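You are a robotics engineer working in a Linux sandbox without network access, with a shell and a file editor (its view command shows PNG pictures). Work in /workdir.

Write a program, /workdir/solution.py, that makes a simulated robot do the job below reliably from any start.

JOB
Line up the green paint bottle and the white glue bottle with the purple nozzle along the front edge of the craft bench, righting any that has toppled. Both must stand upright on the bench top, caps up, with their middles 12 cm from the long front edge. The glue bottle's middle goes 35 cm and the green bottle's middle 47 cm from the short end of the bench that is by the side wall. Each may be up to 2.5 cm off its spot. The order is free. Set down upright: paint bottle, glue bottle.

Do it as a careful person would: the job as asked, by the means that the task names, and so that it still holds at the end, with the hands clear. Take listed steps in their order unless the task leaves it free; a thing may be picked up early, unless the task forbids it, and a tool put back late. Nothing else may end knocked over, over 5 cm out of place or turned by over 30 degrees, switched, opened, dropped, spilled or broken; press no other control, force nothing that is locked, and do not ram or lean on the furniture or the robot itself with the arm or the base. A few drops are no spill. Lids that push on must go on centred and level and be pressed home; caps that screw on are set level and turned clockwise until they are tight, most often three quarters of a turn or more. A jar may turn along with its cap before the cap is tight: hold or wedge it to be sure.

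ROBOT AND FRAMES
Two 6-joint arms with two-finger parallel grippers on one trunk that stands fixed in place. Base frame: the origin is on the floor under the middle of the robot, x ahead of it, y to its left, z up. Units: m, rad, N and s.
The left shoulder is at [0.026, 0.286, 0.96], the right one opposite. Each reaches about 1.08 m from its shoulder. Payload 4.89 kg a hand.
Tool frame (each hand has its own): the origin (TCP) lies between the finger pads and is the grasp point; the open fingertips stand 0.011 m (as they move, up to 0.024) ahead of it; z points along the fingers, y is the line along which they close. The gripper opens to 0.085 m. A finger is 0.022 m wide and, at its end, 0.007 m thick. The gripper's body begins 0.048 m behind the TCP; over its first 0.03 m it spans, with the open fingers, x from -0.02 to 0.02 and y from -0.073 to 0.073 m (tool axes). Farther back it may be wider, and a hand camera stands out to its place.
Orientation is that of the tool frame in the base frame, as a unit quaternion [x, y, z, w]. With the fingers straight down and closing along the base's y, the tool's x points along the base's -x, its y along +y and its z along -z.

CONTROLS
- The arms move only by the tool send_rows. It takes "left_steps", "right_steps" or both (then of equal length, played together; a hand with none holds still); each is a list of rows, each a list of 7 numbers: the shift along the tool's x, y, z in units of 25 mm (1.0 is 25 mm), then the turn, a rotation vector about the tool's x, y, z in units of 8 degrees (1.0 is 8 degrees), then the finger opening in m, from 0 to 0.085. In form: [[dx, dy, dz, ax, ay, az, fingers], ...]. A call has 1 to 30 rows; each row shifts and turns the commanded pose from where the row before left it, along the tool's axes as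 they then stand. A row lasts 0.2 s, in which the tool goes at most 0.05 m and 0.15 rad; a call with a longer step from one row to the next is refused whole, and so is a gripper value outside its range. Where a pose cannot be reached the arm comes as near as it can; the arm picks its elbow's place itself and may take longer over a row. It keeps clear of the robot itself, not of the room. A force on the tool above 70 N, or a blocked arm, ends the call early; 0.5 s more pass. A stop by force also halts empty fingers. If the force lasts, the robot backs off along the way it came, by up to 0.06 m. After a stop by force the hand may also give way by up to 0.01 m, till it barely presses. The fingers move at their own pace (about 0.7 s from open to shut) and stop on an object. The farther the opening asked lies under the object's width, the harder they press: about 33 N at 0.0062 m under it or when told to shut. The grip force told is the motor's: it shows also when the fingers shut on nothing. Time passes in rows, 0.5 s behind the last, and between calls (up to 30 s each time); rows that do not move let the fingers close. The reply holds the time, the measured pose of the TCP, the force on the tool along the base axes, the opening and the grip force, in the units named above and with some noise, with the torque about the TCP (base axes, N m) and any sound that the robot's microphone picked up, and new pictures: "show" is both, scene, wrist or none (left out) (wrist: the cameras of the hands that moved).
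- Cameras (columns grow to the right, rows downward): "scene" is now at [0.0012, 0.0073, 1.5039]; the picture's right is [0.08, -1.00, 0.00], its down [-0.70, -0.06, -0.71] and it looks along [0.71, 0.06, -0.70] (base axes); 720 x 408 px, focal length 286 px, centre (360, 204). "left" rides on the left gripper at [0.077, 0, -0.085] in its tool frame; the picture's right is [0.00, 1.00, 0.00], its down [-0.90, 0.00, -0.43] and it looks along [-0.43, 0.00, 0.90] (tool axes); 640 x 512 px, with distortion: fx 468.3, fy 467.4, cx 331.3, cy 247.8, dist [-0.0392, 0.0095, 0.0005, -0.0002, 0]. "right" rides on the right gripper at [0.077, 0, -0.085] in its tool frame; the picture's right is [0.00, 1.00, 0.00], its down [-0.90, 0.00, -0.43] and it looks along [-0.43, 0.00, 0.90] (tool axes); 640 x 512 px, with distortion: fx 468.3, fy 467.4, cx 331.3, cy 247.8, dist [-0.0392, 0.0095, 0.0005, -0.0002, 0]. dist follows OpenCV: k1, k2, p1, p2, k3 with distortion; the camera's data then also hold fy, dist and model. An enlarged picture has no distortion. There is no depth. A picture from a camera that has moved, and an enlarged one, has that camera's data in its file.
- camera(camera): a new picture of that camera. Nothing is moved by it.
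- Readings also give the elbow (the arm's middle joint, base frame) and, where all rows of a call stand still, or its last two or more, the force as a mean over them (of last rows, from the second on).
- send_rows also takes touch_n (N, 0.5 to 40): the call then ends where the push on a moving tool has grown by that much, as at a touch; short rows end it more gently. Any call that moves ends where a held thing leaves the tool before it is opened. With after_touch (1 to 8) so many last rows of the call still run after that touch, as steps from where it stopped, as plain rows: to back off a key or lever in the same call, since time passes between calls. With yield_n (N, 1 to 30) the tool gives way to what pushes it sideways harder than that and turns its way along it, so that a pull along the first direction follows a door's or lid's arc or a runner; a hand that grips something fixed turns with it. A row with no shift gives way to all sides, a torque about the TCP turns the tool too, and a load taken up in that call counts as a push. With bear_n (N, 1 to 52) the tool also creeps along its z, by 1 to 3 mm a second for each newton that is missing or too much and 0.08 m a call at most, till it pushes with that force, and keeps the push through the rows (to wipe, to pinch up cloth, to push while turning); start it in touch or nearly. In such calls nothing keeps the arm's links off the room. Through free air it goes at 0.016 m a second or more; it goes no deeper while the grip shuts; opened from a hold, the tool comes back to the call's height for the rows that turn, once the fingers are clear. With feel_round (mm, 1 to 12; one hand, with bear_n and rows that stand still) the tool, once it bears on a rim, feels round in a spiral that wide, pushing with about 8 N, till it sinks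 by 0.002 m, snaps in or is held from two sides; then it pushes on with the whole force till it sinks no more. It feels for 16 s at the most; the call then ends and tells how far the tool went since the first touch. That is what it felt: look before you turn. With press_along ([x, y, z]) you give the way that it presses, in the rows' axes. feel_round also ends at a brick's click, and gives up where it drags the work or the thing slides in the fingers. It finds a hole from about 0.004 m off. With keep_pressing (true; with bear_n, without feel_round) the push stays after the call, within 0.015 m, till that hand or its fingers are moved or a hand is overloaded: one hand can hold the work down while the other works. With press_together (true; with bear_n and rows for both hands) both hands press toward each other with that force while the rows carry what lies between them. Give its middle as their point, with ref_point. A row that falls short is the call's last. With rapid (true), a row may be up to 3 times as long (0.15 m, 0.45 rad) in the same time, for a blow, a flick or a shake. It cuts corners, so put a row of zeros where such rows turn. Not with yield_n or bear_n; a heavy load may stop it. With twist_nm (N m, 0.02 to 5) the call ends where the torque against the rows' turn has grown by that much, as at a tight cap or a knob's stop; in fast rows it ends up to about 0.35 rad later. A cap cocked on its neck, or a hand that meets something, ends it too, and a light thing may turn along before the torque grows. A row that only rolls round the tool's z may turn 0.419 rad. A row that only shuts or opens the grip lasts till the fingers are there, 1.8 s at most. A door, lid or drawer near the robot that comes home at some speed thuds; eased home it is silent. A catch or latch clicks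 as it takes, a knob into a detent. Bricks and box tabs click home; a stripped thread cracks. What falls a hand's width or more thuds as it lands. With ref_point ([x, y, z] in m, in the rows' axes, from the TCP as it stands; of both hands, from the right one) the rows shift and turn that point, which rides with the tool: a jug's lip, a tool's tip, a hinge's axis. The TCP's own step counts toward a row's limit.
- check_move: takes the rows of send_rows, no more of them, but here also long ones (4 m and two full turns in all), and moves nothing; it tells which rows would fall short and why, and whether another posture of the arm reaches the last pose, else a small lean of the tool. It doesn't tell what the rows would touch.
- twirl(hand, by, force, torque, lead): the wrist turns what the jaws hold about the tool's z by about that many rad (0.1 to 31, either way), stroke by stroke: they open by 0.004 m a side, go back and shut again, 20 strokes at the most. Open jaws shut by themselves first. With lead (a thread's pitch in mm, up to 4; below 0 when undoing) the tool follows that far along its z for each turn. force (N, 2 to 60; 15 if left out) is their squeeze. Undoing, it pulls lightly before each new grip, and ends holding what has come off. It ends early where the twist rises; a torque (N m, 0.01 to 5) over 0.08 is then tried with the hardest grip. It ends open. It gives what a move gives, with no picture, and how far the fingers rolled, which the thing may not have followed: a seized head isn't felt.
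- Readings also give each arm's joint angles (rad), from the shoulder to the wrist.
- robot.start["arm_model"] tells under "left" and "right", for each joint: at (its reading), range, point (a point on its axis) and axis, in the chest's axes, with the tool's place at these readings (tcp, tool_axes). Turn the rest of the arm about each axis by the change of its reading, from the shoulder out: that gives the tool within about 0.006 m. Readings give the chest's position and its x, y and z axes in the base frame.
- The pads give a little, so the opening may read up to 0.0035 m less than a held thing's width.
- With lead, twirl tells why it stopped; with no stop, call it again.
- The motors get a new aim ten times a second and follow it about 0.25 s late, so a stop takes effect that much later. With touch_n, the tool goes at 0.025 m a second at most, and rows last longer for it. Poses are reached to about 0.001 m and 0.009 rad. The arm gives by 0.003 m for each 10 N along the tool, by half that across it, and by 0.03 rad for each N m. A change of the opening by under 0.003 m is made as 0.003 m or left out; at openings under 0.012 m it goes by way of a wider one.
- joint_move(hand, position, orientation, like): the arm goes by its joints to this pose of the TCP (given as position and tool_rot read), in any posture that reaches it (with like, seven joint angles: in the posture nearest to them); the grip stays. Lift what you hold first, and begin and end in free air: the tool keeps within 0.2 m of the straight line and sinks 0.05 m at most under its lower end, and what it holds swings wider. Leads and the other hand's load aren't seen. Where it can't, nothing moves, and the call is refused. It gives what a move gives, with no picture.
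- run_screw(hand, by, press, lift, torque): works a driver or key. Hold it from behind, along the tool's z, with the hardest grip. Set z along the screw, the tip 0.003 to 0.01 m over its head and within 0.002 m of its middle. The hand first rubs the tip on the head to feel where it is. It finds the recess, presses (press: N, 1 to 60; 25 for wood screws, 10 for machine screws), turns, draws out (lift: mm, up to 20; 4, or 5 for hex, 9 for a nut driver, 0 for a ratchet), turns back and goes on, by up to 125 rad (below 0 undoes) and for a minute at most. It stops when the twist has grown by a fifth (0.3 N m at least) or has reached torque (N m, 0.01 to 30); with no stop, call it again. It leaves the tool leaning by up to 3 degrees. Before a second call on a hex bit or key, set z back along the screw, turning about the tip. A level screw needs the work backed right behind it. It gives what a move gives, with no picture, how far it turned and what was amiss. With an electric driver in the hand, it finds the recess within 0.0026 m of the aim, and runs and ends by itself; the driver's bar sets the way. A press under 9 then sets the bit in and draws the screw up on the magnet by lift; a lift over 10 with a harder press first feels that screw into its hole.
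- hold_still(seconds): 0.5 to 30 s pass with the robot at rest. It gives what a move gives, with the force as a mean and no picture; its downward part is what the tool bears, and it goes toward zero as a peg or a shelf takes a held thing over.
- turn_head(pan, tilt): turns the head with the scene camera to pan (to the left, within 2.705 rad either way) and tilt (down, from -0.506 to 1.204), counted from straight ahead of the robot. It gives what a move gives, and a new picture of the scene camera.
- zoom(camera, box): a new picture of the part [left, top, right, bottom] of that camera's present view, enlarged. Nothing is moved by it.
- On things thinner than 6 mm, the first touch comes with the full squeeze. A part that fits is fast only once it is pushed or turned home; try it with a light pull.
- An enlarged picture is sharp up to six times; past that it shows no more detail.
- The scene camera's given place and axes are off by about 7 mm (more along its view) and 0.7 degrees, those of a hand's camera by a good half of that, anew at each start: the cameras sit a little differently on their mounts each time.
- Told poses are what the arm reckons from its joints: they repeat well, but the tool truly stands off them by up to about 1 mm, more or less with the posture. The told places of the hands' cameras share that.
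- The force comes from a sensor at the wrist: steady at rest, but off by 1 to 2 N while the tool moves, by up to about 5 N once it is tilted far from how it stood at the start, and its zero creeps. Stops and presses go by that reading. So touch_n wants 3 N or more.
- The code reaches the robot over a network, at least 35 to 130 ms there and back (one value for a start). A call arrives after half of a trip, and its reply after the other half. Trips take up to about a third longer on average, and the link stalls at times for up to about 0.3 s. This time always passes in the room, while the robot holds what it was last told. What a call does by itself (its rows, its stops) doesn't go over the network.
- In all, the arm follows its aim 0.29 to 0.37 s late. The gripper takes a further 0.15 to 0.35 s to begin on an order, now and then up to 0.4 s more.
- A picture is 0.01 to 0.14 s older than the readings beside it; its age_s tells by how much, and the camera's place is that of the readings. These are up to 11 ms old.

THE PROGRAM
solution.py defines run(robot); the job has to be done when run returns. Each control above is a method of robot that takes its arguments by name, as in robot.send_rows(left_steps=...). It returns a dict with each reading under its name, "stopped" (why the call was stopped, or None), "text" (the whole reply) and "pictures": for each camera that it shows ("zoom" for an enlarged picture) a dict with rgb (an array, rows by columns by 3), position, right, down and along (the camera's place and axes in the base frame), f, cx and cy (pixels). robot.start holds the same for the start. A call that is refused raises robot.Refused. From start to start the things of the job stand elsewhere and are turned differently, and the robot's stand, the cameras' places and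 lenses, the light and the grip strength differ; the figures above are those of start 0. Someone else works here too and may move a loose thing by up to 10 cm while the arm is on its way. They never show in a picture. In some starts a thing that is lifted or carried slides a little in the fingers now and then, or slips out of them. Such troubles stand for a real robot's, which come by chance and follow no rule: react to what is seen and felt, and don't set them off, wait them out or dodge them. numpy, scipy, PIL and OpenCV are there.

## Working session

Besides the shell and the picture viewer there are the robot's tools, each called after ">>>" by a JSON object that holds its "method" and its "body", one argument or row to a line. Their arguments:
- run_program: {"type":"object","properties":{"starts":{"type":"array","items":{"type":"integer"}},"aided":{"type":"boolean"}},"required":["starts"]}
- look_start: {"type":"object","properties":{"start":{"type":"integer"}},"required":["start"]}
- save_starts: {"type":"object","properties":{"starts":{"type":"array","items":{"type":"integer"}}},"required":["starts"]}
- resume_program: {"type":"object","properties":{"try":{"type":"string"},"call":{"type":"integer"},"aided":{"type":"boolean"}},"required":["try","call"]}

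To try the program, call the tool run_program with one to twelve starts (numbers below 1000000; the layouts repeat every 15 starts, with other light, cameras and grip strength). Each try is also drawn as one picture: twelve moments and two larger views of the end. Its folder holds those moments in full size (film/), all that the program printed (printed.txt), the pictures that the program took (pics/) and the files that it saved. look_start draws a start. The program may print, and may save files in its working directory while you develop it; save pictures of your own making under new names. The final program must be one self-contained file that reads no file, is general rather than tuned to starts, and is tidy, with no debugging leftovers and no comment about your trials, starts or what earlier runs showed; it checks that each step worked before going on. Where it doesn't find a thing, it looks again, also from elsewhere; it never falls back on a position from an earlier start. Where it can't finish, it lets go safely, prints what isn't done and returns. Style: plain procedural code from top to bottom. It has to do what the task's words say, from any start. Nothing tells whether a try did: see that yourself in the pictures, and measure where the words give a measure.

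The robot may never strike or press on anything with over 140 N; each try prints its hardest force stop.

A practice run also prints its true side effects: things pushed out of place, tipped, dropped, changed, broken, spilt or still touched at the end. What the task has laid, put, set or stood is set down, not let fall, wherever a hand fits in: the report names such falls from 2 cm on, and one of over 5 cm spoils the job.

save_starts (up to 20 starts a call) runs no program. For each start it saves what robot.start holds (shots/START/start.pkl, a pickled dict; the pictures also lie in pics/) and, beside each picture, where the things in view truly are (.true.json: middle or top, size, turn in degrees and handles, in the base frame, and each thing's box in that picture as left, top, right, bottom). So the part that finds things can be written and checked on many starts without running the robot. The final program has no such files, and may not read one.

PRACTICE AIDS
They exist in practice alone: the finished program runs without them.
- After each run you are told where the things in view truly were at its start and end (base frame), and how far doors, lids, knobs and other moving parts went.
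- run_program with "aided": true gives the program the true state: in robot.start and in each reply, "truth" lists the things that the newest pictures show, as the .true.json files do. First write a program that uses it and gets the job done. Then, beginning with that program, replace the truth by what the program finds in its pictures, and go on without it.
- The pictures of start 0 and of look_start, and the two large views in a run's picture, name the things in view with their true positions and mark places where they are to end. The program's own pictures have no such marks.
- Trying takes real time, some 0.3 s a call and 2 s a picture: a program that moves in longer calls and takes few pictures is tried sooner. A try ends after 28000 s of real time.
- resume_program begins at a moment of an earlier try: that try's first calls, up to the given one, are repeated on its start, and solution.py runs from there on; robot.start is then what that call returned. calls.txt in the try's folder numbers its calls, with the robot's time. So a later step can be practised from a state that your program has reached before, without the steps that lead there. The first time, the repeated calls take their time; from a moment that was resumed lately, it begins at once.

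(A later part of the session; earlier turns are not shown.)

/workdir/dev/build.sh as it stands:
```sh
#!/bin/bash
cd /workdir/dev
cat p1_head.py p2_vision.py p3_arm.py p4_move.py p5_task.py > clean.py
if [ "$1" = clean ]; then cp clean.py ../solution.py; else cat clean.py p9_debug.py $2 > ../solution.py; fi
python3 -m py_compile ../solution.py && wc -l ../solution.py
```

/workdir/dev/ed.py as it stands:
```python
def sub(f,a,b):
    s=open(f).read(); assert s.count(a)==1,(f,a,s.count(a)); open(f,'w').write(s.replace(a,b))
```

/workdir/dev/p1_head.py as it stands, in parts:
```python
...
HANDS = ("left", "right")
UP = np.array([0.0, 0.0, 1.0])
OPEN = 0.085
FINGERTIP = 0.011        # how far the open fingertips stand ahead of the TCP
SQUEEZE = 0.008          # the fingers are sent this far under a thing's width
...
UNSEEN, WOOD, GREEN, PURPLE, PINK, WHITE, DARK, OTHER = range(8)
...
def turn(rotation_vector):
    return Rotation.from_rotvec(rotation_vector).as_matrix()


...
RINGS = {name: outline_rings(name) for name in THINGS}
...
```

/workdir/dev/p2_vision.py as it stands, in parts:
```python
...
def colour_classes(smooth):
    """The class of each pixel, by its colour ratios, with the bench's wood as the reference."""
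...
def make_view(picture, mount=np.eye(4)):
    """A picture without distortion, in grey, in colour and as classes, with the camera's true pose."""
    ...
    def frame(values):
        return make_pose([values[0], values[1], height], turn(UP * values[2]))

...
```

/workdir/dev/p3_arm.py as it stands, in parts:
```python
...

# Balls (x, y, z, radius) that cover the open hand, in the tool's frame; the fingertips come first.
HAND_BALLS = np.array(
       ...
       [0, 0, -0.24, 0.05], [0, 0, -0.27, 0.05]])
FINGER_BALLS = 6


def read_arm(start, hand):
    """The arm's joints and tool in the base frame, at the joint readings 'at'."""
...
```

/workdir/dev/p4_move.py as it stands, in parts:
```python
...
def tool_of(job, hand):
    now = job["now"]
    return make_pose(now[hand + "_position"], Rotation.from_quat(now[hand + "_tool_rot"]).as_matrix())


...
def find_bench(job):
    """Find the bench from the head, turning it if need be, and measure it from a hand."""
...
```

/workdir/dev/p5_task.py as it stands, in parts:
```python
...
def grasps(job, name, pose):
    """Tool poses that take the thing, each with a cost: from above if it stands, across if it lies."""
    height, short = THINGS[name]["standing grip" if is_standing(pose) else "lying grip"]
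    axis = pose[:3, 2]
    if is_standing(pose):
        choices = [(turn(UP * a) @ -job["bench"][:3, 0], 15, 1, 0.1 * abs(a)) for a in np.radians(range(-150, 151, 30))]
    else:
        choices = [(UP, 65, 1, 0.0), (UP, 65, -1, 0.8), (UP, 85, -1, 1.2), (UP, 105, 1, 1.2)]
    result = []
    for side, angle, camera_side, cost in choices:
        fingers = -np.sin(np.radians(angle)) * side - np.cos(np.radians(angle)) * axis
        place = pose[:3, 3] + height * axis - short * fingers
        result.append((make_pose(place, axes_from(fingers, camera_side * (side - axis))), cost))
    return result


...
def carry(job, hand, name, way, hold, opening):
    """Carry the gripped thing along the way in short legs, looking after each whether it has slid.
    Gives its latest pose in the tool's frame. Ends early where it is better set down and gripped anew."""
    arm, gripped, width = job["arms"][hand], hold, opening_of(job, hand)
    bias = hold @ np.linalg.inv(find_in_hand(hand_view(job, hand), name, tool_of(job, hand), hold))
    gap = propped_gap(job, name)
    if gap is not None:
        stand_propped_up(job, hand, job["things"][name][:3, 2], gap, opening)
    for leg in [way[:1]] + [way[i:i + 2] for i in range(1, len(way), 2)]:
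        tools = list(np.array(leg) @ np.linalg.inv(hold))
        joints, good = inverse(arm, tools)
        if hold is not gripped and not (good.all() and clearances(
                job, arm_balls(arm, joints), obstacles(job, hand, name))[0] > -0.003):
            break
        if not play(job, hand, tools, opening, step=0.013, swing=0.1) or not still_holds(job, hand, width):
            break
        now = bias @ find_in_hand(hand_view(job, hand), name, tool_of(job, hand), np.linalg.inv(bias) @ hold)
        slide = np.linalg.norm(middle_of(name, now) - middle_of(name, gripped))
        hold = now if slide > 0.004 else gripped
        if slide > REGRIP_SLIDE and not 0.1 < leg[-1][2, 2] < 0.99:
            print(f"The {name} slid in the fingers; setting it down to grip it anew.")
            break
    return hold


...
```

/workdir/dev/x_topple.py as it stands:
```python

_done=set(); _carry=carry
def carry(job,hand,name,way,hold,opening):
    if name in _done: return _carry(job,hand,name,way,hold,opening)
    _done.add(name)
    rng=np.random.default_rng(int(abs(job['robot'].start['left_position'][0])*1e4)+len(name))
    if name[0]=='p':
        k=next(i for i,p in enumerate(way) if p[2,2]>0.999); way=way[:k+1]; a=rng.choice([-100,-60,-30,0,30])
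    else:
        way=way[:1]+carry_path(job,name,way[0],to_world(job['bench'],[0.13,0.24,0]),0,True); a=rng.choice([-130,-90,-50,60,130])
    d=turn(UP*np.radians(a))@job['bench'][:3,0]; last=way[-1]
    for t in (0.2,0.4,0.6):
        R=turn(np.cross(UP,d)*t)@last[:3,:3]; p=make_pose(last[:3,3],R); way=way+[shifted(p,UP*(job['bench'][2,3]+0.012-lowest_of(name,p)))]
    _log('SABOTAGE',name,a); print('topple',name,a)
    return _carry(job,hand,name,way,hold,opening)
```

```bash
cd /workdir/dev; ./build.sh clean; awk 'length>118{print FILENAME": "FNR": "length": "$0}' p[1-5]_*.py; python3 -m pyflakes ../solution.py 2>&1 | head; python3 - <<'EOF'
import re,ast
s=open('/workdir/solution.py').read(); t=ast.parse(s)
names=[n.name for n in t.body if isinstance(n,ast.FunctionDef)]+[x.id for n in t.body if isinstance(n,ast.Assign) for tg in n.targets for x in ast.walk(tg) if isinstance(x,ast.Name)]
print([n for n in names if len(re.findall(r'\b'+n+r'\b',s))<2])
for f in t.body:
    if isinstance(f,ast.FunctionDef):
        used={x.id for x in ast.walk(f) if isinstance(x,ast.Name) and isinstance(x.ctx,ast.Load)}
        st={x.id for x in ast.walk(f) if isinstance(x,ast.Name) and isinstance(x.ctx,ast.Store)}|{a.arg for a in f.args.args}
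        if st-used-{'_'}: print(f.name,st-used-{'_'})
EOF
sed -n '/^def look_again/,/^def stand_propped_up/p;/^def move_thing/,$p' p5_task.py
```

```text
1101 ../solution.py
p2_vision.py: 47: 120:             "grey": cv2.cvtColor(rgb, cv2.COLOR_RGB2GRAY), "colours": np.log(smooth), "classes": colour_classes(smooth)}
p2_vision.py: 187: 120:             steps.append(((inner[seen] == WOOD).sum() - (outer[seen] == WOOD).sum()) / max(seen.sum(), 0.4 * len(seen)))
p2_vision.py: 220: 120:     return np.bincount((8 * parts + view["classes"][window]).ravel(), minlength=8 * len(RINGS[name])).reshape(-1, 8)[1:]
p4_move.py: 29: 120:             rows.append(np.concatenate([along_tool / count / 0.025, twist / count / np.radians(8), [opening]]).tolist())
p5_task.py: 8: 120:         choices = [(turn(UP * a) @ -job["bench"][:3, 0], 15, 1, 0.1 * abs(a)) for a in np.radians(range(-150, 151, 30))]
p5_task.py: 74: 119:                     "yaw": np.arctan2(side * inward, side * sideways)} for side in (-1, 1) for shift in (0, -0.1, 0.1)]
python3.13: No module named pyflakes
['run', 'FINGER_BALLS']
def look_again(job, hand, name):
    """The thing's pose in a new picture; None if it is no longer about where it is expected."""
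    view, expected = hand_view(job, hand), job["things"][name]
    pose = refit(view, name, expected)
    moved = np.linalg.norm(middle_of(name, pose) - middle_of(name, expected))
    unmoved = moved < 0.015 and pose[:3, 2] @ expected[:3, 2] > 0.97
    return pose if unmoved and match_quality(view, name, pose) > 0.35 else None


def is_between_fingers(job, hand, name):
    """Whether the thing is still there. From so close it overfills the picture, so this asks only
    that it shows and doesn't fit far better elsewhere."""
    view, expected = hand_view(job, hand), job["things"][name]
    here, best = (match_quality(view, name, pose) for pose in (expected, refit(view, name, expected)))
    return here > max(-0.2, best - 0.3)


def close_in(job, name, plan):
    """Bring the open fingers round the thing, looking again on the way in. Gives the grasp, or
    None, with the hand drawn back, if the thing isn't where the plan has it."""
    hand, grasp = plan["hand"], plan["grasp"]
    if not bring(job, hand, backed(grasp, APPROACH)):
        return None
    for distance, options in ((0.06, {}), (0.0, {"touch_n": 8})):
        pose = look_again(job, hand, name)
        if pose is None:
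            break
        job["things"][name] = pose
        grasp = min((tool for tool, _ in grasps(job, name, pose)), key=lambda t: np.abs(t - plan["grasp"]).sum())
        play(job, hand, [backed(grasp, 0.06), backed(grasp, distance)], step=0.025, **options)
    if has_reached(job, hand, grasp) and is_between_fingers(job, hand, name):
        return grasp
    play(job, hand, [backed(grasp, APPROACH)], step=0.025)
    return None


def stand_propped_up(job, hand, axis, gap, opening):
def move_thing(job, name, plan):
    """One try at taking the thing along the planned route and setting it down. It ends with the
    hand open and drawn back, whatever happens on the way."""
    hand = plan["hand"]
    make_ready(job, hand)
    job["fresh"].clear()
    grasp = close_in(job, name, plan)
    if grasp is None:
        print(f"The {name} was not reached where it had been seen; looking for it again.")
        job["missed"].append(plan["grasp"])
        return
    hold = np.linalg.inv(grasp) @ job["things"][name]
    expected = grip_width(name, hold)
    opening = expected - SQUEEZE
    set_fingers(job, hand, opening)
    width = opening_of(job, hand)
    if abs(width - expected) > 0.005:
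        print(f"The grip on the {name} is not right; letting go.")
        job["missed"].append(plan["grasp"])
        back_out(job, hand)
        return
    hold = carry(job, hand, name, way_of(job, name, plan["route"]), hold, opening)
    if still_holds(job, hand, width):
        set_down(job, hand, name, hold, opening)
    else:
        print(f"The {name} slipped from the fingers.")
    job["things"][name] = tool_of(job, hand) @ hold
    back_out(job, hand)


# ---------------------------------------------------------------- the job

def is_in_place(job, name):
    pose = job["things"][name]
    return is_standing(pose) and np.linalg.norm((middle_of(name, pose) - spot_of(job, name))[:2]) < ON_SPOT


def run(robot):
    job = {"robot": robot, "now": robot.start, "bench": None, "things": {}, "fresh": set(),
           "mounts": {}, "missed": [], "arms": {hand: read_arm(robot.start, hand) for hand in HANDS},
           "head": np.array(robot.start["pictures"]["scene"]["position"])}
    job["cameras"] = {hand: np.linalg.inv(tool_of(job, hand)) @ make_view(robot.start["pictures"][hand])["pose"]
                      for hand in HANDS}
    if not find_bench(job):
        print("Not done: the bench's corner was not found, and neither bottle was moved.")
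        return

    for tries_left in range(MOST_TRIES, -1, -1):
        found = [name for name in reversed(BOTTLES) if locate(job, name)]
        todo = [name for name in BOTTLES if name in found and not is_in_place(job, name)]
        if not todo or not tries_left:
            break
        for name in todo:
            plan = plan_move(job, name)
            if plan is not None:
                move_thing(job, name, plan)
                break
        else:
            break

    for hand in HANDS:
        travel(job, hand, park_pose(job, hand))
    for name in BOTTLES:
        if name not in found:
            print(f"Not done: the {name} was not found.")
        elif name in todo:
            print(f"Not done: the {name} is not upright on its spot.")
        else:
            print(f"The {name} stands on its spot.")
```

```bash
cd /workdir/dev; python3 - <<'EOF'
from ed import sub
sub('p3_arm.py','FINGER_BALLS = 6\n','')
sub('p3_arm.py',"in the tool's frame; the fingertips come first.","in the tool's frame.")
sub('p2_vision.py','''            "grey": cv2.cvtColor(rgb, cv2.COLOR_RGB2GRAY), "colours": np.log(smooth), "classes": colour_classes(smooth)}''',
'''            "grey": cv2.cvtColor(rgb, cv2.COLOR_RGB2GRAY), "colours": np.log(smooth),
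            "classes": colour_classes(smooth)}''')
sub('p2_vision.py','''            steps.append(((inner[seen] == WOOD).sum() - (outer[seen] == WOOD).sum()) / max(seen.sum(), 0.4 * len(seen)))''',
'''            more_wood = (inner[seen] == WOOD).sum() - (outer[seen] == WOOD).sum()
            steps.append(more_wood / max(seen.sum(), 0.4 * len(seen)))''')
sub('p2_vision.py','''    return np.bincount((8 * parts + view["classes"][window]).ravel(), minlength=8 * len(RINGS[name])).reshape(-1, 8)[1:]''',
'''    counts = np.bincount((8 * parts + view["classes"][window]).ravel(), minlength=8 * len(RINGS[name]))
    return counts.reshape(-1, 8)[1:]''')
sub('p4_move.py','''            rows.append(np.concatenate([along_tool / count / 0.025, twist / count / np.radians(8), [opening]]).tolist())''',
'''            row = np.concatenate([along_tool / count / ROW_SHIFT, twist / count / ROW_TURN, [opening]])
            rows.append(row.tolist())''')
sub('p1_head.py','''OPEN = 0.085
''','''ROW_SHIFT, ROW_TURN = 0.025, np.radians(8)    # the units of a row
OPEN = 0.085
''')
sub('p5_task.py','''    """Tool poses that take the thing, each with a cost: from above if it stands, across if it lies."""
''','''    """Tool poses that take the thing, each with a cost: from above if it stands, across if it lies.
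    A choice is (side the hand comes from, degrees between it and the axis, camera's side, cost)."""
''')
sub('p5_task.py','''        choices = [(turn(UP * a) @ -job["bench"][:3, 0], 15, 1, 0.1 * abs(a)) for a in np.radians(range(-150, 151, 30))]''',
'''        front = -job["bench"][:3, 0]
        choices = [(turn(UP * a) @ front, 15, 1, 0.1 * abs(a)) for a in np.radians(range(-150, 151, 30))]''')
sub('p5_task.py','''                    "yaw": np.arctan2(side * inward, side * sideways)} for side in (-1, 1) for shift in (0, -0.1, 0.1)]''',
'''                    "yaw": np.arctan2(side * inward, side * sideways)}
                   for side in (-1, 1) for shift in (0, -0.1, 0.1)]''')
s=open('p5_task.py').read()
a=s.index('def run(robot):'); b=s.index('    if not find_bench(job):')
s=s[:a]+'''def start_job(robot):
    """All that the steps share."""
    start = robot.start
    job = {
        "robot": robot,
        "now": start,      # the latest readings
        "arms": {hand: read_arm(start, hand) for hand in HANDS},
        "head": np.array(start["pictures"]["scene"]["position"]),
        "mounts": {},      # for each calibrated hand, how its camera sits off the told pose
        "bench": None,     # the bench's frame
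        "things": {},      # the last known pose of each thing
        "fresh": set(),    # the things seen well since a hand last went in to grip
        "missed": [],      # grasps that came to nothing
    }
    job["cameras"] = {hand: np.linalg.inv(tool_of(job, hand)) @ make_view(start["pictures"][hand])["pose"]
                      for hand in HANDS}
    return job


def run(robot):
    job = start_job(robot)
'''+s[b:]
open('p5_task.py','w').write(s)
EOF
./build.sh clean; grep -n -i "trial\|debug\|truth\|open(\|pickle" ../solution.py
```

```text
1123 ../solution.py
```

>>> {"method": "run_program", "body": {
  "starts": [4126,7812,15303,22229,31415,48271,56789,60007,77773,81234,90909,123457]
}}

```text
start 4126: the program ran to its end; ended at 140 s after 89 calls; force stops 0; side effects: none; picture: runs/014_start4126/film.png
truly, at the start (base frame, m): paint bottle middle [0.344, 0.68, 0.889], turned -135.0 degrees; craft bench top [0.216, 1.022, 0.86], turned -45.0 degrees; glue bottle middle [0.699, 0.414, 0.947], turned 86.0 degrees; back room light switch rocker middle [0.59, -0.166, 1.293], turned to 7.0 degrees (shut -7.0, open 7.0); bottle cap middle [0.397, 0.627, 0.889], turned -135.0 degrees
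truly, at the end (base frame, m): paint bottle middle [0.442, 0.527, 0.939], turned -54.0 degrees; glue bottle middle [0.527, 0.443, 0.947], turned 87.0 degrees; bottle cap middle [0.442, 0.527, 1.013], turned -54.0 degrees; horse head middle [0.8, 0.618, 1.125], turned to -0.0 degrees (shut -30.0, open 30.0); pink eraser middle [0.268, 0.75, 0.887], turned -49.0 degrees; horse neck middle [0.821, 0.573, 1.101], turned to -0.0 degrees (shut -70.0, open 15.0); palm sander middle [0.663, 0.719, 0.917], turned -35.0 degrees; thread spool middle [0.24, 0.778, 0.881], turned -45.0 degrees
truly, parts that move: back room light switch rocker turns from -7 (shut) to 7 (open) degrees: 7 at the start, 7 to 7 on the way, 7 at the end; horse near hindleg turns from -40 (shut) to 70 (open) degrees: 0 at the start, 0 to 0 on the way, 0 at the end; horse tail turns from -70 (shut) to 10 (open) degrees: 0 at the start, 0 to 0 on the way, 0 at the end; horse near foreleg turns from -40 (shut) to 70 (open) degrees: -0 at the start, -0 to -0 on the way, -0 at the end; horse near hind cannon turns from -80 (shut) to 20 (open) degrees: -0 at the start, -0 to -0 on the way, -0 at the end; horse neck turns from -70 (shut) to 15 (open) degrees: -0 at the start, -0 to -0 on the way, -0 at the end; horse head turns from -30 (shut) to 30 (open) degrees: -0 at the start, -0 to -0 on the way, -0 at the end; horse near fore cannon turns from -80 (shut) to 20 (open) degrees: -0 at the start, -0 to -0 on the way, -0 at the end
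The paint bottle slid in the fingers; setting it down to grip it anew.
The paint bottle stands on its spot.
The glue bottle stands on its spot.

start 7812: the program ran to its end; ended at 117 s after 75 calls; force stops 0; side effects: none; picture: runs/014_start7812/film.png
truly, at the start (base frame, m): paint bottle middle [0.724, 0.187, 0.889], turned 180.0 degrees; craft bench top [0.875, 0.52, 0.86], turned -90.0 degrees; glue bottle middle [0.751, -0.239, 0.947], turned -172.0 degrees; pink eraser middle [0.72, 0.28, 0.888], turned 92.0 degrees; thread spool middle [0.72, 0.331, 0.881], turned -90.0 degrees; bottle cap middle [0.724, 0.113, 0.889], turned 180.0 degrees; back room light switch rocker middle [0.3, -0.585, 1.293], turned to 7.0 degrees (shut -7.0, open 7.0)
truly, at the end (base frame, m): paint bottle middle [0.686, 0.012, 0.939], turned -39.0 degrees; craft bench top [0.875, 0.52, 0.86], turned -90.0 degrees; glue bottle middle [0.685, -0.107, 0.947], turned -172.0 degrees; back room light switch rocker middle [0.3, -0.585, 1.293], turned to 7.0 degrees (shut -7.0, open 7.0); bottle cap middle [0.686, 0.012, 1.013], turned -39.0 degrees
truly, parts that move: back room light switch rocker turns from -7 (shut) to 7 (open) degrees: 7 at the start, 7 to 7 on the way, 7 at the end; horse near hindleg turns from -40 (shut) to 70 (open) degrees: 0 at the start, 0 to 0 on the way, 0 at the end; horse near foreleg turns from -40 (shut) to 70 (open) degrees: -0 at the start, -0 to -0 on the way, -0 at the end; horse tail turns from -70 (shut) to 10 (open) degrees: 0 at the start, 0 to 0 on the way, 0 at the end; horse near hind cannon turns from -80 (shut) to 20 (open) degrees: -0 at the start, -0 to -0 on the way, -0 at the end; horse neck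 turns from -70 (shut) to 15 (open) degrees: -0 at the start, -0 to -0 on the way, -0 at the end; horse head turns from -30 (shut) to 30 (open) degrees: -0 at the start, -0 to -0 on the way, -0 at the end; horse near fore cannon turns from -80 (shut) to 20 (open) degrees: -0 at the start, -0 to -0 on the way, -0 at the end
The paint bottle stands on its spot.
The glue bottle stands on its spot.

start 15303: the program ran to its end; ended at 120 s after 75 calls; force stops 0; side effects: none; picture: runs/014_start15303/film.png
truly, at the start (base frame, m): paint bottle middle [0.724, 0.137, 0.889], turned 180.0 degrees; craft bench top [0.875, 0.47, 0.86], turned -90.0 degrees; glue bottle middle [0.738, -0.245, 0.947], turned 168.0 degrees; pink eraser middle [0.72, 0.23, 0.888], turned 92.0 degrees; bottle cap middle [0.724, 0.063, 0.889], turned 180.0 degrees; thread spool middle [0.72, 0.281, 0.881], turned -90.0 degrees
truly, at the end (base frame, m): paint bottle middle [0.687, -0.037, 0.939], turned 22.0 degrees; craft bench top [0.875, 0.47, 0.86], turned -90.0 degrees; glue bottle middle [0.688, -0.155, 0.947], turned 168.0 degrees; back room light switch rocker middle [0.3, -0.635, 1.293], turned to 7.0 degrees (shut -7.0, open 7.0); bottle cap middle [0.687, -0.037, 1.013], turned 22.0 degrees
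truly, parts that move: horse near hindleg turns from -40 (shut) to 70 (open) degrees: 0 at the start, 0 to 0 on the way, 0 at the end; horse near foreleg turns from -40 (shut) to 70 (open) degrees: -0 at the start, -0 to -0 on the way, -0 at the end; horse near hind cannon turns from -80 (shut) to 20 (open) degrees: -0 at the start, -0 to -0 on the way, -0 at the end; horse neck turns from -70 (shut) to 15 (open) degrees: -0 at the start, -0 to -0 on the way, -0 at the end; horse near fore cannon turns from -80 (shut) to 20 (open) degrees: -0 at the start, -0 to -0 on the way, -0 at the end; horse tail turns from -70 (shut) to 10 (open) degrees: 0 at the start, 0 to 0 on the way, 0 at the end; horse off hindleg turns from -40 (shut) to 70 (open) degrees: 0 at the start, 0 to 0 on the way, 0 at the end; horse head turns from -30 (shut) to 30 (open) degrees: -0 at the start, -0 to -0 on the way, -0 at the end
The paint bottle stands on its spot.
The glue bottle stands on its spot.

start 22229: the program ran to its end; ended at 146 s after 96 calls; force stops 0; side effects: none; picture: runs/014_start22229/film.png
truly, at the start (base frame, m): paint bottle middle [0.724, 0.187, 0.889], turned 180.0 degrees; craft bench top [0.875, 0.52, 0.86], turned -90.0 degrees; glue bottle middle [0.746, -0.261, 0.947], turned 91.0 degrees; bottle cap middle [0.724, 0.113, 0.889], turned 180.0 degrees; pink eraser middle [0.72, 0.28, 0.888], turned 92.0 degrees
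truly, at the end (base frame, m): paint bottle middle [0.686, 0.008, 0.939], turned -38.0 degrees; craft bench top [0.875, 0.52, 0.86], turned -90.0 degrees; glue bottle middle [0.684, -0.11, 0.947], turned 95.0 degrees; back room light switch rocker middle [0.3, -0.585, 1.293], turned to 7.0 degrees (shut -7.0, open 7.0); bottle cap middle [0.686, 0.008, 1.013], turned -38.0 degrees
truly, parts that move: horse near foreleg turns from -40 (shut) to 70 (open) degrees: -0 at the start, -0 to -0 on the way, -0 at the end; horse near hind cannon turns from -80 (shut) to 20 (open) degrees: -0 at the start, -0 to -0 on the way, -0 at the end; horse neck turns from -70 (shut) to 15 (open) degrees: -0 at the start, -0 to -0 on the way, -0 at the end; horse near hindleg turns from -40 (shut) to 70 (open) degrees: 0 at the start, 0 to 0 on the way, 0 at the end; horse head turns from -30 (shut) to 30 (open) degrees: -0 at the start, -0 to -0 on the way, -0 at the end; horse near fore cannon turns from -80 (shut) to 20 (open) degrees: -0 at the start, -0 to -0 on the way, -0 at the end; horse off hindleg turns from -40 (shut) to 70 (open) degrees: 0 at the start, 0 to 0 on the way, 0 at the end; horse off hind cannon turns from -80 (shut) to 20 (open) degrees: -0 at the start, -0 to -0 on the way, -0 at the end
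The paint bottle slid in the fingers; setting it down to grip it anew.
The paint bottle stands on its spot.
The glue bottle stands on its spot.

start 31415: the program ran to its end; ended at 115 s after 75 calls; force stops 0; side effects: none; picture: runs/014_start31415/film.png
truly, at the start (base frame, m): paint bottle middle [0.724, 0.187, 0.889], turned 180.0 degrees; craft bench top [0.875, 0.52, 0.86], turned -90.0 degrees; glue bottle middle [0.761, -0.193, 0.947], turned 137.0 degrees; pink eraser middle [0.72, 0.28, 0.888], turned 92.0 degrees; thread spool middle [0.72, 0.331, 0.881], turned -90.0 degrees; bottle cap middle [0.724, 0.113, 0.889], turned 180.0 degrees
truly, at the end (base frame, m): paint bottle middle [0.686, 0.01, 0.939], turned -38.0 degrees; craft bench top [0.875, 0.52, 0.86], turned -90.0 degrees; glue bottle middle [0.685, -0.109, 0.947], turned 137.0 degrees; back room light switch rocker middle [0.3, -0.585, 1.293], turned to 7.0 degrees (shut -7.0, open 7.0); bottle cap middle [0.686, 0.01, 1.013], turned -38.0 degrees
truly, parts that move: horse near hindleg turns from -40 (shut) to 70 (open) degrees: 0 at the start, 0 to 0 on the way, 0 at the end; horse near hind cannon turns from -80 (shut) to 20 (open) degrees: -0 at the start, -0 to -0 on the way, -0 at the end; horse neck turns from -70 (shut) to 15 (open) degrees: -0 at the start, -0 to -0 on the way, -0 at the end; horse near foreleg turns from -40 (shut) to 70 (open) degrees: -0 at the start, -0 to -0 on the way, -0 at the end; horse head turns from -30 (shut) to 30 (open) degrees: -0 at the start, -0 to -0 on the way, -0 at the end; horse near fore cannon turns from -80 (shut) to 20 (open) degrees: -0 at the start, -0 to -0 on the way, -0 at the end; horse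 off hindleg turns from -40 (shut) to 70 (open) degrees: 0 at the start, 0 to 0 on the way, 0 at the end; horse off hind cannon turns from -80 (shut) to 20 (open) degrees: -0 at the start, -0 to -0 on the way, -0 at the end
The paint bottle stands on its spot.
The glue bottle stands on its spot.

start 48271: the program ran to its end; ended at 103 s after 71 calls; force stops 0; side effects: none; picture: runs/014_start48271/film.png
truly, at the start (base frame, m): paint bottle middle [0.344, 0.68, 0.889], turned -135.0 degrees; craft bench top [0.216, 1.022, 0.86], turned -45.0 degrees; glue bottle middle [0.699, 0.414, 0.947], turned 86.0 degrees; thread spool middle [0.24, 0.778, 0.881], turned -45.0 degrees; pink eraser middle [0.275, 0.742, 0.888], turned 137.0 degrees; glue gun switch middle [0.115, 1.064, 0.892], turned to -12.0 degrees (shut -12.0, open 12.0); bottle cap middle [0.397, 0.627, 0.889], turned -135.0 degrees; pyrography pen middle [0.399, 0.923, 0.879], turned -45.0 degrees; small picture frame middle [-0.064, 0.969, 0.867], turned -43.0 degrees; pyrography pen switch middle [0.441, 0.88, 0.89], turned to -12.0 degrees (shut -12.0, open 12.0); pen rest tile middle [0.4, 0.923, 0.863], turned -45.0 degrees
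truly, at the end (base frame, m): paint bottle middle [0.441, 0.531, 0.939], turned -53.0 degrees; glue bottle middle [0.526, 0.445, 0.948], turned 86.0 degrees; bottle cap middle [0.441, 0.531, 1.013], turned -53.0 degrees; horse head middle [0.8, 0.618, 1.125], turned to -0.0 degrees (shut -30.0, open 30.0); pink eraser middle [0.267, 0.751, 0.887], turned -34.0 degrees; horse neck middle [0.821, 0.573, 1.101], turned to -0.0 degrees (shut -70.0, open 15.0); palm sander middle [0.663, 0.719, 0.917], turned -35.0 degrees; thread spool middle [0.24, 0.778, 0.881], turned -45.0 degrees
truly, parts that move: glue gun switch turns from -12 (shut) to 12 (open) degrees: -12 at the start, -12 to -12 on the way, -12 at the end; pyrography pen switch turns from -12 (shut) to 12 (open) degrees: -12 at the start, -12 to -12 on the way, -12 at the end; horse near hindleg turns from -40 (shut) to 70 (open) degrees: 0 at the start, 0 to 0 on the way, 0 at the end; horse tail turns from -70 (shut) to 10 (open) degrees: 0 at the start, 0 to 0 on the way, 0 at the end; horse near hind cannon turns from -80 (shut) to 20 (open) degrees: -0 at the start, -0 to -0 on the way, -0 at the end; horse near foreleg turns from -40 (shut) to 70 (open) degrees: -0 at the start, -0 to -0 on the way, -0 at the end; horse neck turns from -70 (shut) to 15 (open) degrees: -0 at the start, -0 to -0 on the way, -0 at the end; horse head turns from -30 (shut) to 30 (open) degrees: -0 at the start, -0 to -0 on the way, -0 at the end
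The paint bottle stands on its spot.
The glue bottle stands on its spot.

start 56789: the program ran to its end; ended at 118 s after 77 calls; force stops 0; side effects: none; picture: runs/014_start56789/film.png
truly, at the start (base frame, m): paint bottle middle [0.724, 0.187, 0.889], turned 180.0 degrees; craft bench top [0.875, 0.52, 0.86], turned -90.0 degrees; glue bottle middle [0.746, -0.261, 0.947], turned 91.0 degrees; bottle cap middle [0.724, 0.113, 0.889], turned 180.0 degrees; pink eraser middle [0.72, 0.28, 0.888], turned 92.0 degrees; thread spool middle [0.72, 0.331, 0.881], turned -90.0 degrees
truly, at the end (base frame, m): paint bottle middle [0.683, 0.012, 0.939], turned -39.0 degrees; craft bench top [0.875, 0.52, 0.86], turned -90.0 degrees; glue bottle middle [0.686, -0.108, 0.948], turned 91.0 degrees; bottle cap middle [0.683, 0.012, 1.013], turned -39.0 degrees
truly, parts that move: horse near hindleg turns from -40 (shut) to 70 (open) degrees: 0 at the start, 0 to 0 on the way, 0 at the end; horse tail turns from -70 (shut) to 10 (open) degrees: 0 at the start, 0 to 0 on the way, 0 at the end; horse near foreleg turns from -40 (shut) to 70 (open) degrees: -0 at the start, -0 to -0 on the way, -0 at the end; horse near hind cannon turns from -80 (shut) to 20 (open) degrees: -0 at the start, -0 to -0 on the way, -0 at the end; horse neck turns from -70 (shut) to 15 (open) degrees: -0 at the start, -0 to -0 on the way, -0 at the end; horse near fore cannon turns from -80 (shut) to 20 (open) degrees: -0 at the start, -0 to -0 on the way, -0 at the end; horse head turns from -30 (shut) to 30 (open) degrees: -0 at the start, -0 to -0 on the way, -0 at the end; horse off hind cannon turns from -80 (shut) to 20 (open) degrees: -0 at the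 start, -0 to -0 on the way, -0 at the end
The paint bottle stands on its spot.
The glue bottle stands on its spot.

start 60007: the program ran to its end; ended at 116 s after 75 calls; force stops 0; side effects: none; picture: runs/014_start60007/film.png
truly, at the start (base frame, m): paint bottle middle [0.724, 0.137, 0.889], turned 180.0 degrees; craft bench top [0.875, 0.47, 0.86], turned -90.0 degrees; glue bottle middle [0.763, -0.276, 0.947], turned 153.0 degrees; pink eraser middle [0.72, 0.23, 0.888], turned 92.0 degrees; thread spool middle [0.72, 0.281, 0.881], turned -90.0 degrees; bottle cap middle [0.724, 0.063, 0.889], turned 180.0 degrees
truly, at the end (base frame, m): paint bottle middle [0.686, -0.037, 0.939], turned 22.0 degrees; craft bench top [0.875, 0.47, 0.86], turned -90.0 degrees; glue bottle middle [0.686, -0.158, 0.948], turned 153.0 degrees; bottle cap middle [0.686, -0.037, 1.013], turned 22.0 degrees
truly, parts that move: horse near hindleg turns from -40 (shut) to 70 (open) degrees: 0 at the start, 0 to 0 on the way, 0 at the end; horse near hind cannon turns from -80 (shut) to 20 (open) degrees: -0 at the start, -0 to -0 on the way, -0 at the end; horse neck turns from -70 (shut) to 15 (open) degrees: -0 at the start, -0 to -0 on the way, -0 at the end; horse near fore cannon turns from -80 (shut) to 20 (open) degrees: -0 at the start, -0 to -0 on the way, -0 at the end; horse head turns from -30 (shut) to 30 (open) degrees: -0 at the start, -0 to -0 on the way, -0 at the end; horse off hind cannon turns from -80 (shut) to 20 (open) degrees: -0 at the start, -0 to -0 on the way, -0 at the end; horse near foreleg turns from -40 (shut) to 70 (open) degrees: -0 at the start, -0 to -0 on the way, -0 at the end; horse tail turns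 from -70 (shut) to 10 (open) degrees: 0 at the start, 0 to 0 on the way, 0 at the end
The paint bottle stands on its spot.
The glue bottle stands on its spot.

start 77773: the program ran to its end; ended at 151 s after 96 calls; force stops 0; side effects: none; picture: runs/014_start77773/film.png
truly, at the start (base frame, m): paint bottle middle [0.724, 0.187, 0.889], turned 180.0 degrees; craft bench top [0.875, 0.52, 0.86], turned -90.0 degrees; glue bottle middle [0.739, -0.264, 0.947], turned 140.0 degrees; pink eraser middle [0.72, 0.28, 0.888], turned 92.0 degrees; thread spool middle [0.72, 0.331, 0.881], turned -90.0 degrees; bottle cap middle [0.724, 0.113, 0.889], turned 180.0 degrees
truly, at the end (base frame, m): paint bottle middle [0.686, 0.014, 0.939], turned -38.0 degrees; craft bench top [0.875, 0.52, 0.86], turned -90.0 degrees; glue bottle middle [0.685, -0.107, 0.947], turned 140.0 degrees; bottle cap middle [0.686, 0.014, 1.013], turned -38.0 degrees
truly, parts that move: horse near foreleg turns from -40 (shut) to 70 (open) degrees: -0 at the start, -0 to -0 on the way, -0 at the end; horse near hind cannon turns from -80 (shut) to 20 (open) degrees: -0 at the start, -0 to -0 on the way, -0 at the end; horse neck turns from -70 (shut) to 15 (open) degrees: -0 at the start, -0 to -0 on the way, -0 at the end; horse near fore cannon turns from -80 (shut) to 20 (open) degrees: -0 at the start, -0 to -0 on the way, -0 at the end; horse head turns from -30 (shut) to 30 (open) degrees: -0 at the start, -0 to -0 on the way, -0 at the end; horse near hindleg turns from -40 (shut) to 70 (open) degrees: 0 at the start, 0 to 0 on the way, 0 at the end; horse tail turns from -70 (shut) to 10 (open) degrees: 0 at the start, 0 to 0 on the way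, 0 at the end; horse off hindleg turns from -40 (shut) to 70 (open) degrees: 0 at the start, 0 to 0 on the way, 0 at the end
The paint bottle slid in the fingers; setting it down to grip it anew.
The paint bottle stands on its spot.
The glue bottle stands on its spot.

start 81234: the program ran to its end; ended at 111 s after 77 calls; force stops 0; side effects: none; picture: runs/014_start81234/film.png
truly, at the start (base frame, m): paint bottle middle [0.724, 0.187, 0.889], turned 180.0 degrees; craft bench top [0.875, 0.52, 0.86], turned -90.0 degrees; glue bottle middle [0.744, -0.25, 0.947], turned 4.0 degrees; pink eraser middle [0.72, 0.28, 0.888], turned 92.0 degrees; bottle cap middle [0.724, 0.113, 0.889], turned 180.0 degrees; thread spool middle [0.72, 0.331, 0.881], turned -90.0 degrees; back room light switch rocker middle [0.3, -0.585, 1.293], turned to 7.0 degrees (shut -7.0, open 7.0)
truly, at the end (base frame, m): paint bottle middle [0.685, 0.012, 0.939], turned -38.0 degrees; craft bench top [0.875, 0.52, 0.86], turned -90.0 degrees; glue bottle middle [0.685, -0.109, 0.947], turned 4.0 degrees; back room light switch rocker middle [0.3, -0.585, 1.293], turned to 7.0 degrees (shut -7.0, open 7.0); bottle cap middle [0.685, 0.012, 1.014], turned -38.0 degrees
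truly, parts that move: back room light switch rocker turns from -7 (shut) to 7 (open) degrees: 7 at the start, 7 to 7 on the way, 7 at the end; horse near hindleg turns from -40 (shut) to 70 (open) degrees: 0 at the start, 0 to 0 on the way, 0 at the end; horse near foreleg turns from -40 (shut) to 70 (open) degrees: -0 at the start, -0 to -0 on the way, -0 at the end; horse near hind cannon turns from -80 (shut) to 20 (open) degrees: -0 at the start, -0 to -0 on the way, -0 at the end; horse neck turns from -70 (shut) to 15 (open) degrees: -0 at the start, -0 to -0 on the way, -0 at the end; horse near fore cannon turns from -80 (shut) to 20 (open) degrees: -0 at the start, -0 to -0 on the way, -0 at the end; horse head turns from -30 (shut) to 30 (open) degrees: -0 at the start, -0 to -0 on the way, -0 at the end; horse tail turns from -70 (shut) to 10 (open) degrees: 0 at the start, 0 to 0 on the way, 0 at the end
The paint bottle stands on its spot.
The glue bottle stands on its spot.

start 90909: the program ran to its end; ended at 113 s after 77 calls; force stops 0; side effects: none; picture: runs/014_start90909/film.png
truly, at the start (base frame, m): paint bottle middle [0.724, 0.187, 0.889], turned 180.0 degrees; craft bench top [0.875, 0.52, 0.86], turned -90.0 degrees; glue bottle middle [0.744, -0.25, 0.947], turned 4.0 degrees
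truly, at the end (base frame, m): paint bottle middle [0.689, 0.018, 0.939], turned -39.0 degrees; craft bench top [0.875, 0.52, 0.86], turned -90.0 degrees; glue bottle middle [0.688, -0.104, 0.947], turned 3.0 degrees; bottle cap middle [0.689, 0.018, 1.013], turned -39.0 degrees
truly, parts that move: horse near hindleg turns from -40 (shut) to 70 (open) degrees: 0 at the start, 0 to 0 on the way, 0 at the end; horse near foreleg turns from -40 (shut) to 70 (open) degrees: -0 at the start, -0 to -0 on the way, -0 at the end; horse near hind cannon turns from -80 (shut) to 20 (open) degrees: -0 at the start, -0 to -0 on the way, -0 at the end; horse neck turns from -70 (shut) to 15 (open) degrees: -0 at the start, -0 to -0 on the way, -0 at the end; horse near fore cannon turns from -80 (shut) to 20 (open) degrees: -0 at the start, -0 to -0 on the way, -0 at the end; horse tail turns from -70 (shut) to 10 (open) degrees: 0 at the start, 0 to 0 on the way, 0 at the end; horse head turns from -30 (shut) to 30 (open) degrees: -0 at the start, -0 to -0 on the way, -0 at the end; horse off foreleg turns from -40 (shut) to 70 (open) degrees: -0 at the start, -0 to -0 on the way, -0 at the end
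The paint bottle stands on its spot.
The glue bottle stands on its spot.

start 123457: the program ran to its end; ended at 124 s after 75 calls; force stops 0; side effects: none; picture: runs/014_start123457/film.png
truly, at the start (base frame, m): paint bottle middle [0.724, 0.137, 0.889], turned 180.0 degrees; craft bench top [0.875, 0.47, 0.86], turned -90.0 degrees; glue bottle middle [0.763, -0.276, 0.947], turned 153.0 degrees; pink eraser middle [0.72, 0.23, 0.888], turned 92.0 degrees; thread spool middle [0.72, 0.281, 0.881], turned -90.0 degrees; bottle cap middle [0.724, 0.063, 0.889], turned 180.0 degrees
truly, at the end (base frame, m): paint bottle middle [0.684, -0.038, 0.939], turned 21.0 degrees; craft bench top [0.875, 0.47, 0.86], turned -90.0 degrees; glue bottle middle [0.683, -0.158, 0.948], turned 153.0 degrees; back room light switch rocker middle [0.3, -0.635, 1.293], turned to 7.0 degrees (shut -7.0, open 7.0); bottle cap middle [0.684, -0.038, 1.013], turned 21.0 degrees
truly, parts that move: horse near foreleg turns from -40 (shut) to 70 (open) degrees: -0 at the start, -0 to -0 on the way, -0 at the end; horse near hind cannon turns from -80 (shut) to 20 (open) degrees: -0 at the start, -0 to -0 on the way, -0 at the end; horse neck turns from -70 (shut) to 15 (open) degrees: -0 at the start, -0 to -0 on the way, -0 at the end; horse near hindleg turns from -40 (shut) to 70 (open) degrees: 0 at the start, 0 to 0 on the way, 0 at the end; horse head turns from -30 (shut) to 30 (open) degrees: -0 at the start, -0 to -0 on the way, -0 at the end; horse near fore cannon turns from -80 (shut) to 20 (open) degrees: -0 at the start, -0 to -0 on the way, -0 at the end; horse off hind cannon turns from -80 (shut) to 20 (open) degrees: -0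 at the start, -0 to -0 on the way, -0 at the end; horse off fore cannon turns from -80 (shut) to 20 (open) degrees: -0 at the start, -0 to -0 on the way, -0 at the end
The paint bottle stands on its spot.
The glue bottle stands on its spot.
```

```bash
cd /workdir/dev; cp ../solution.py final_v1.py; md5sum final_v1.py; ./build.sh dbg x_topple.py
```

```text
78a5768de2bb64e1261f7d2974d69a64  final_v1.py
1203 ../solution.py
```

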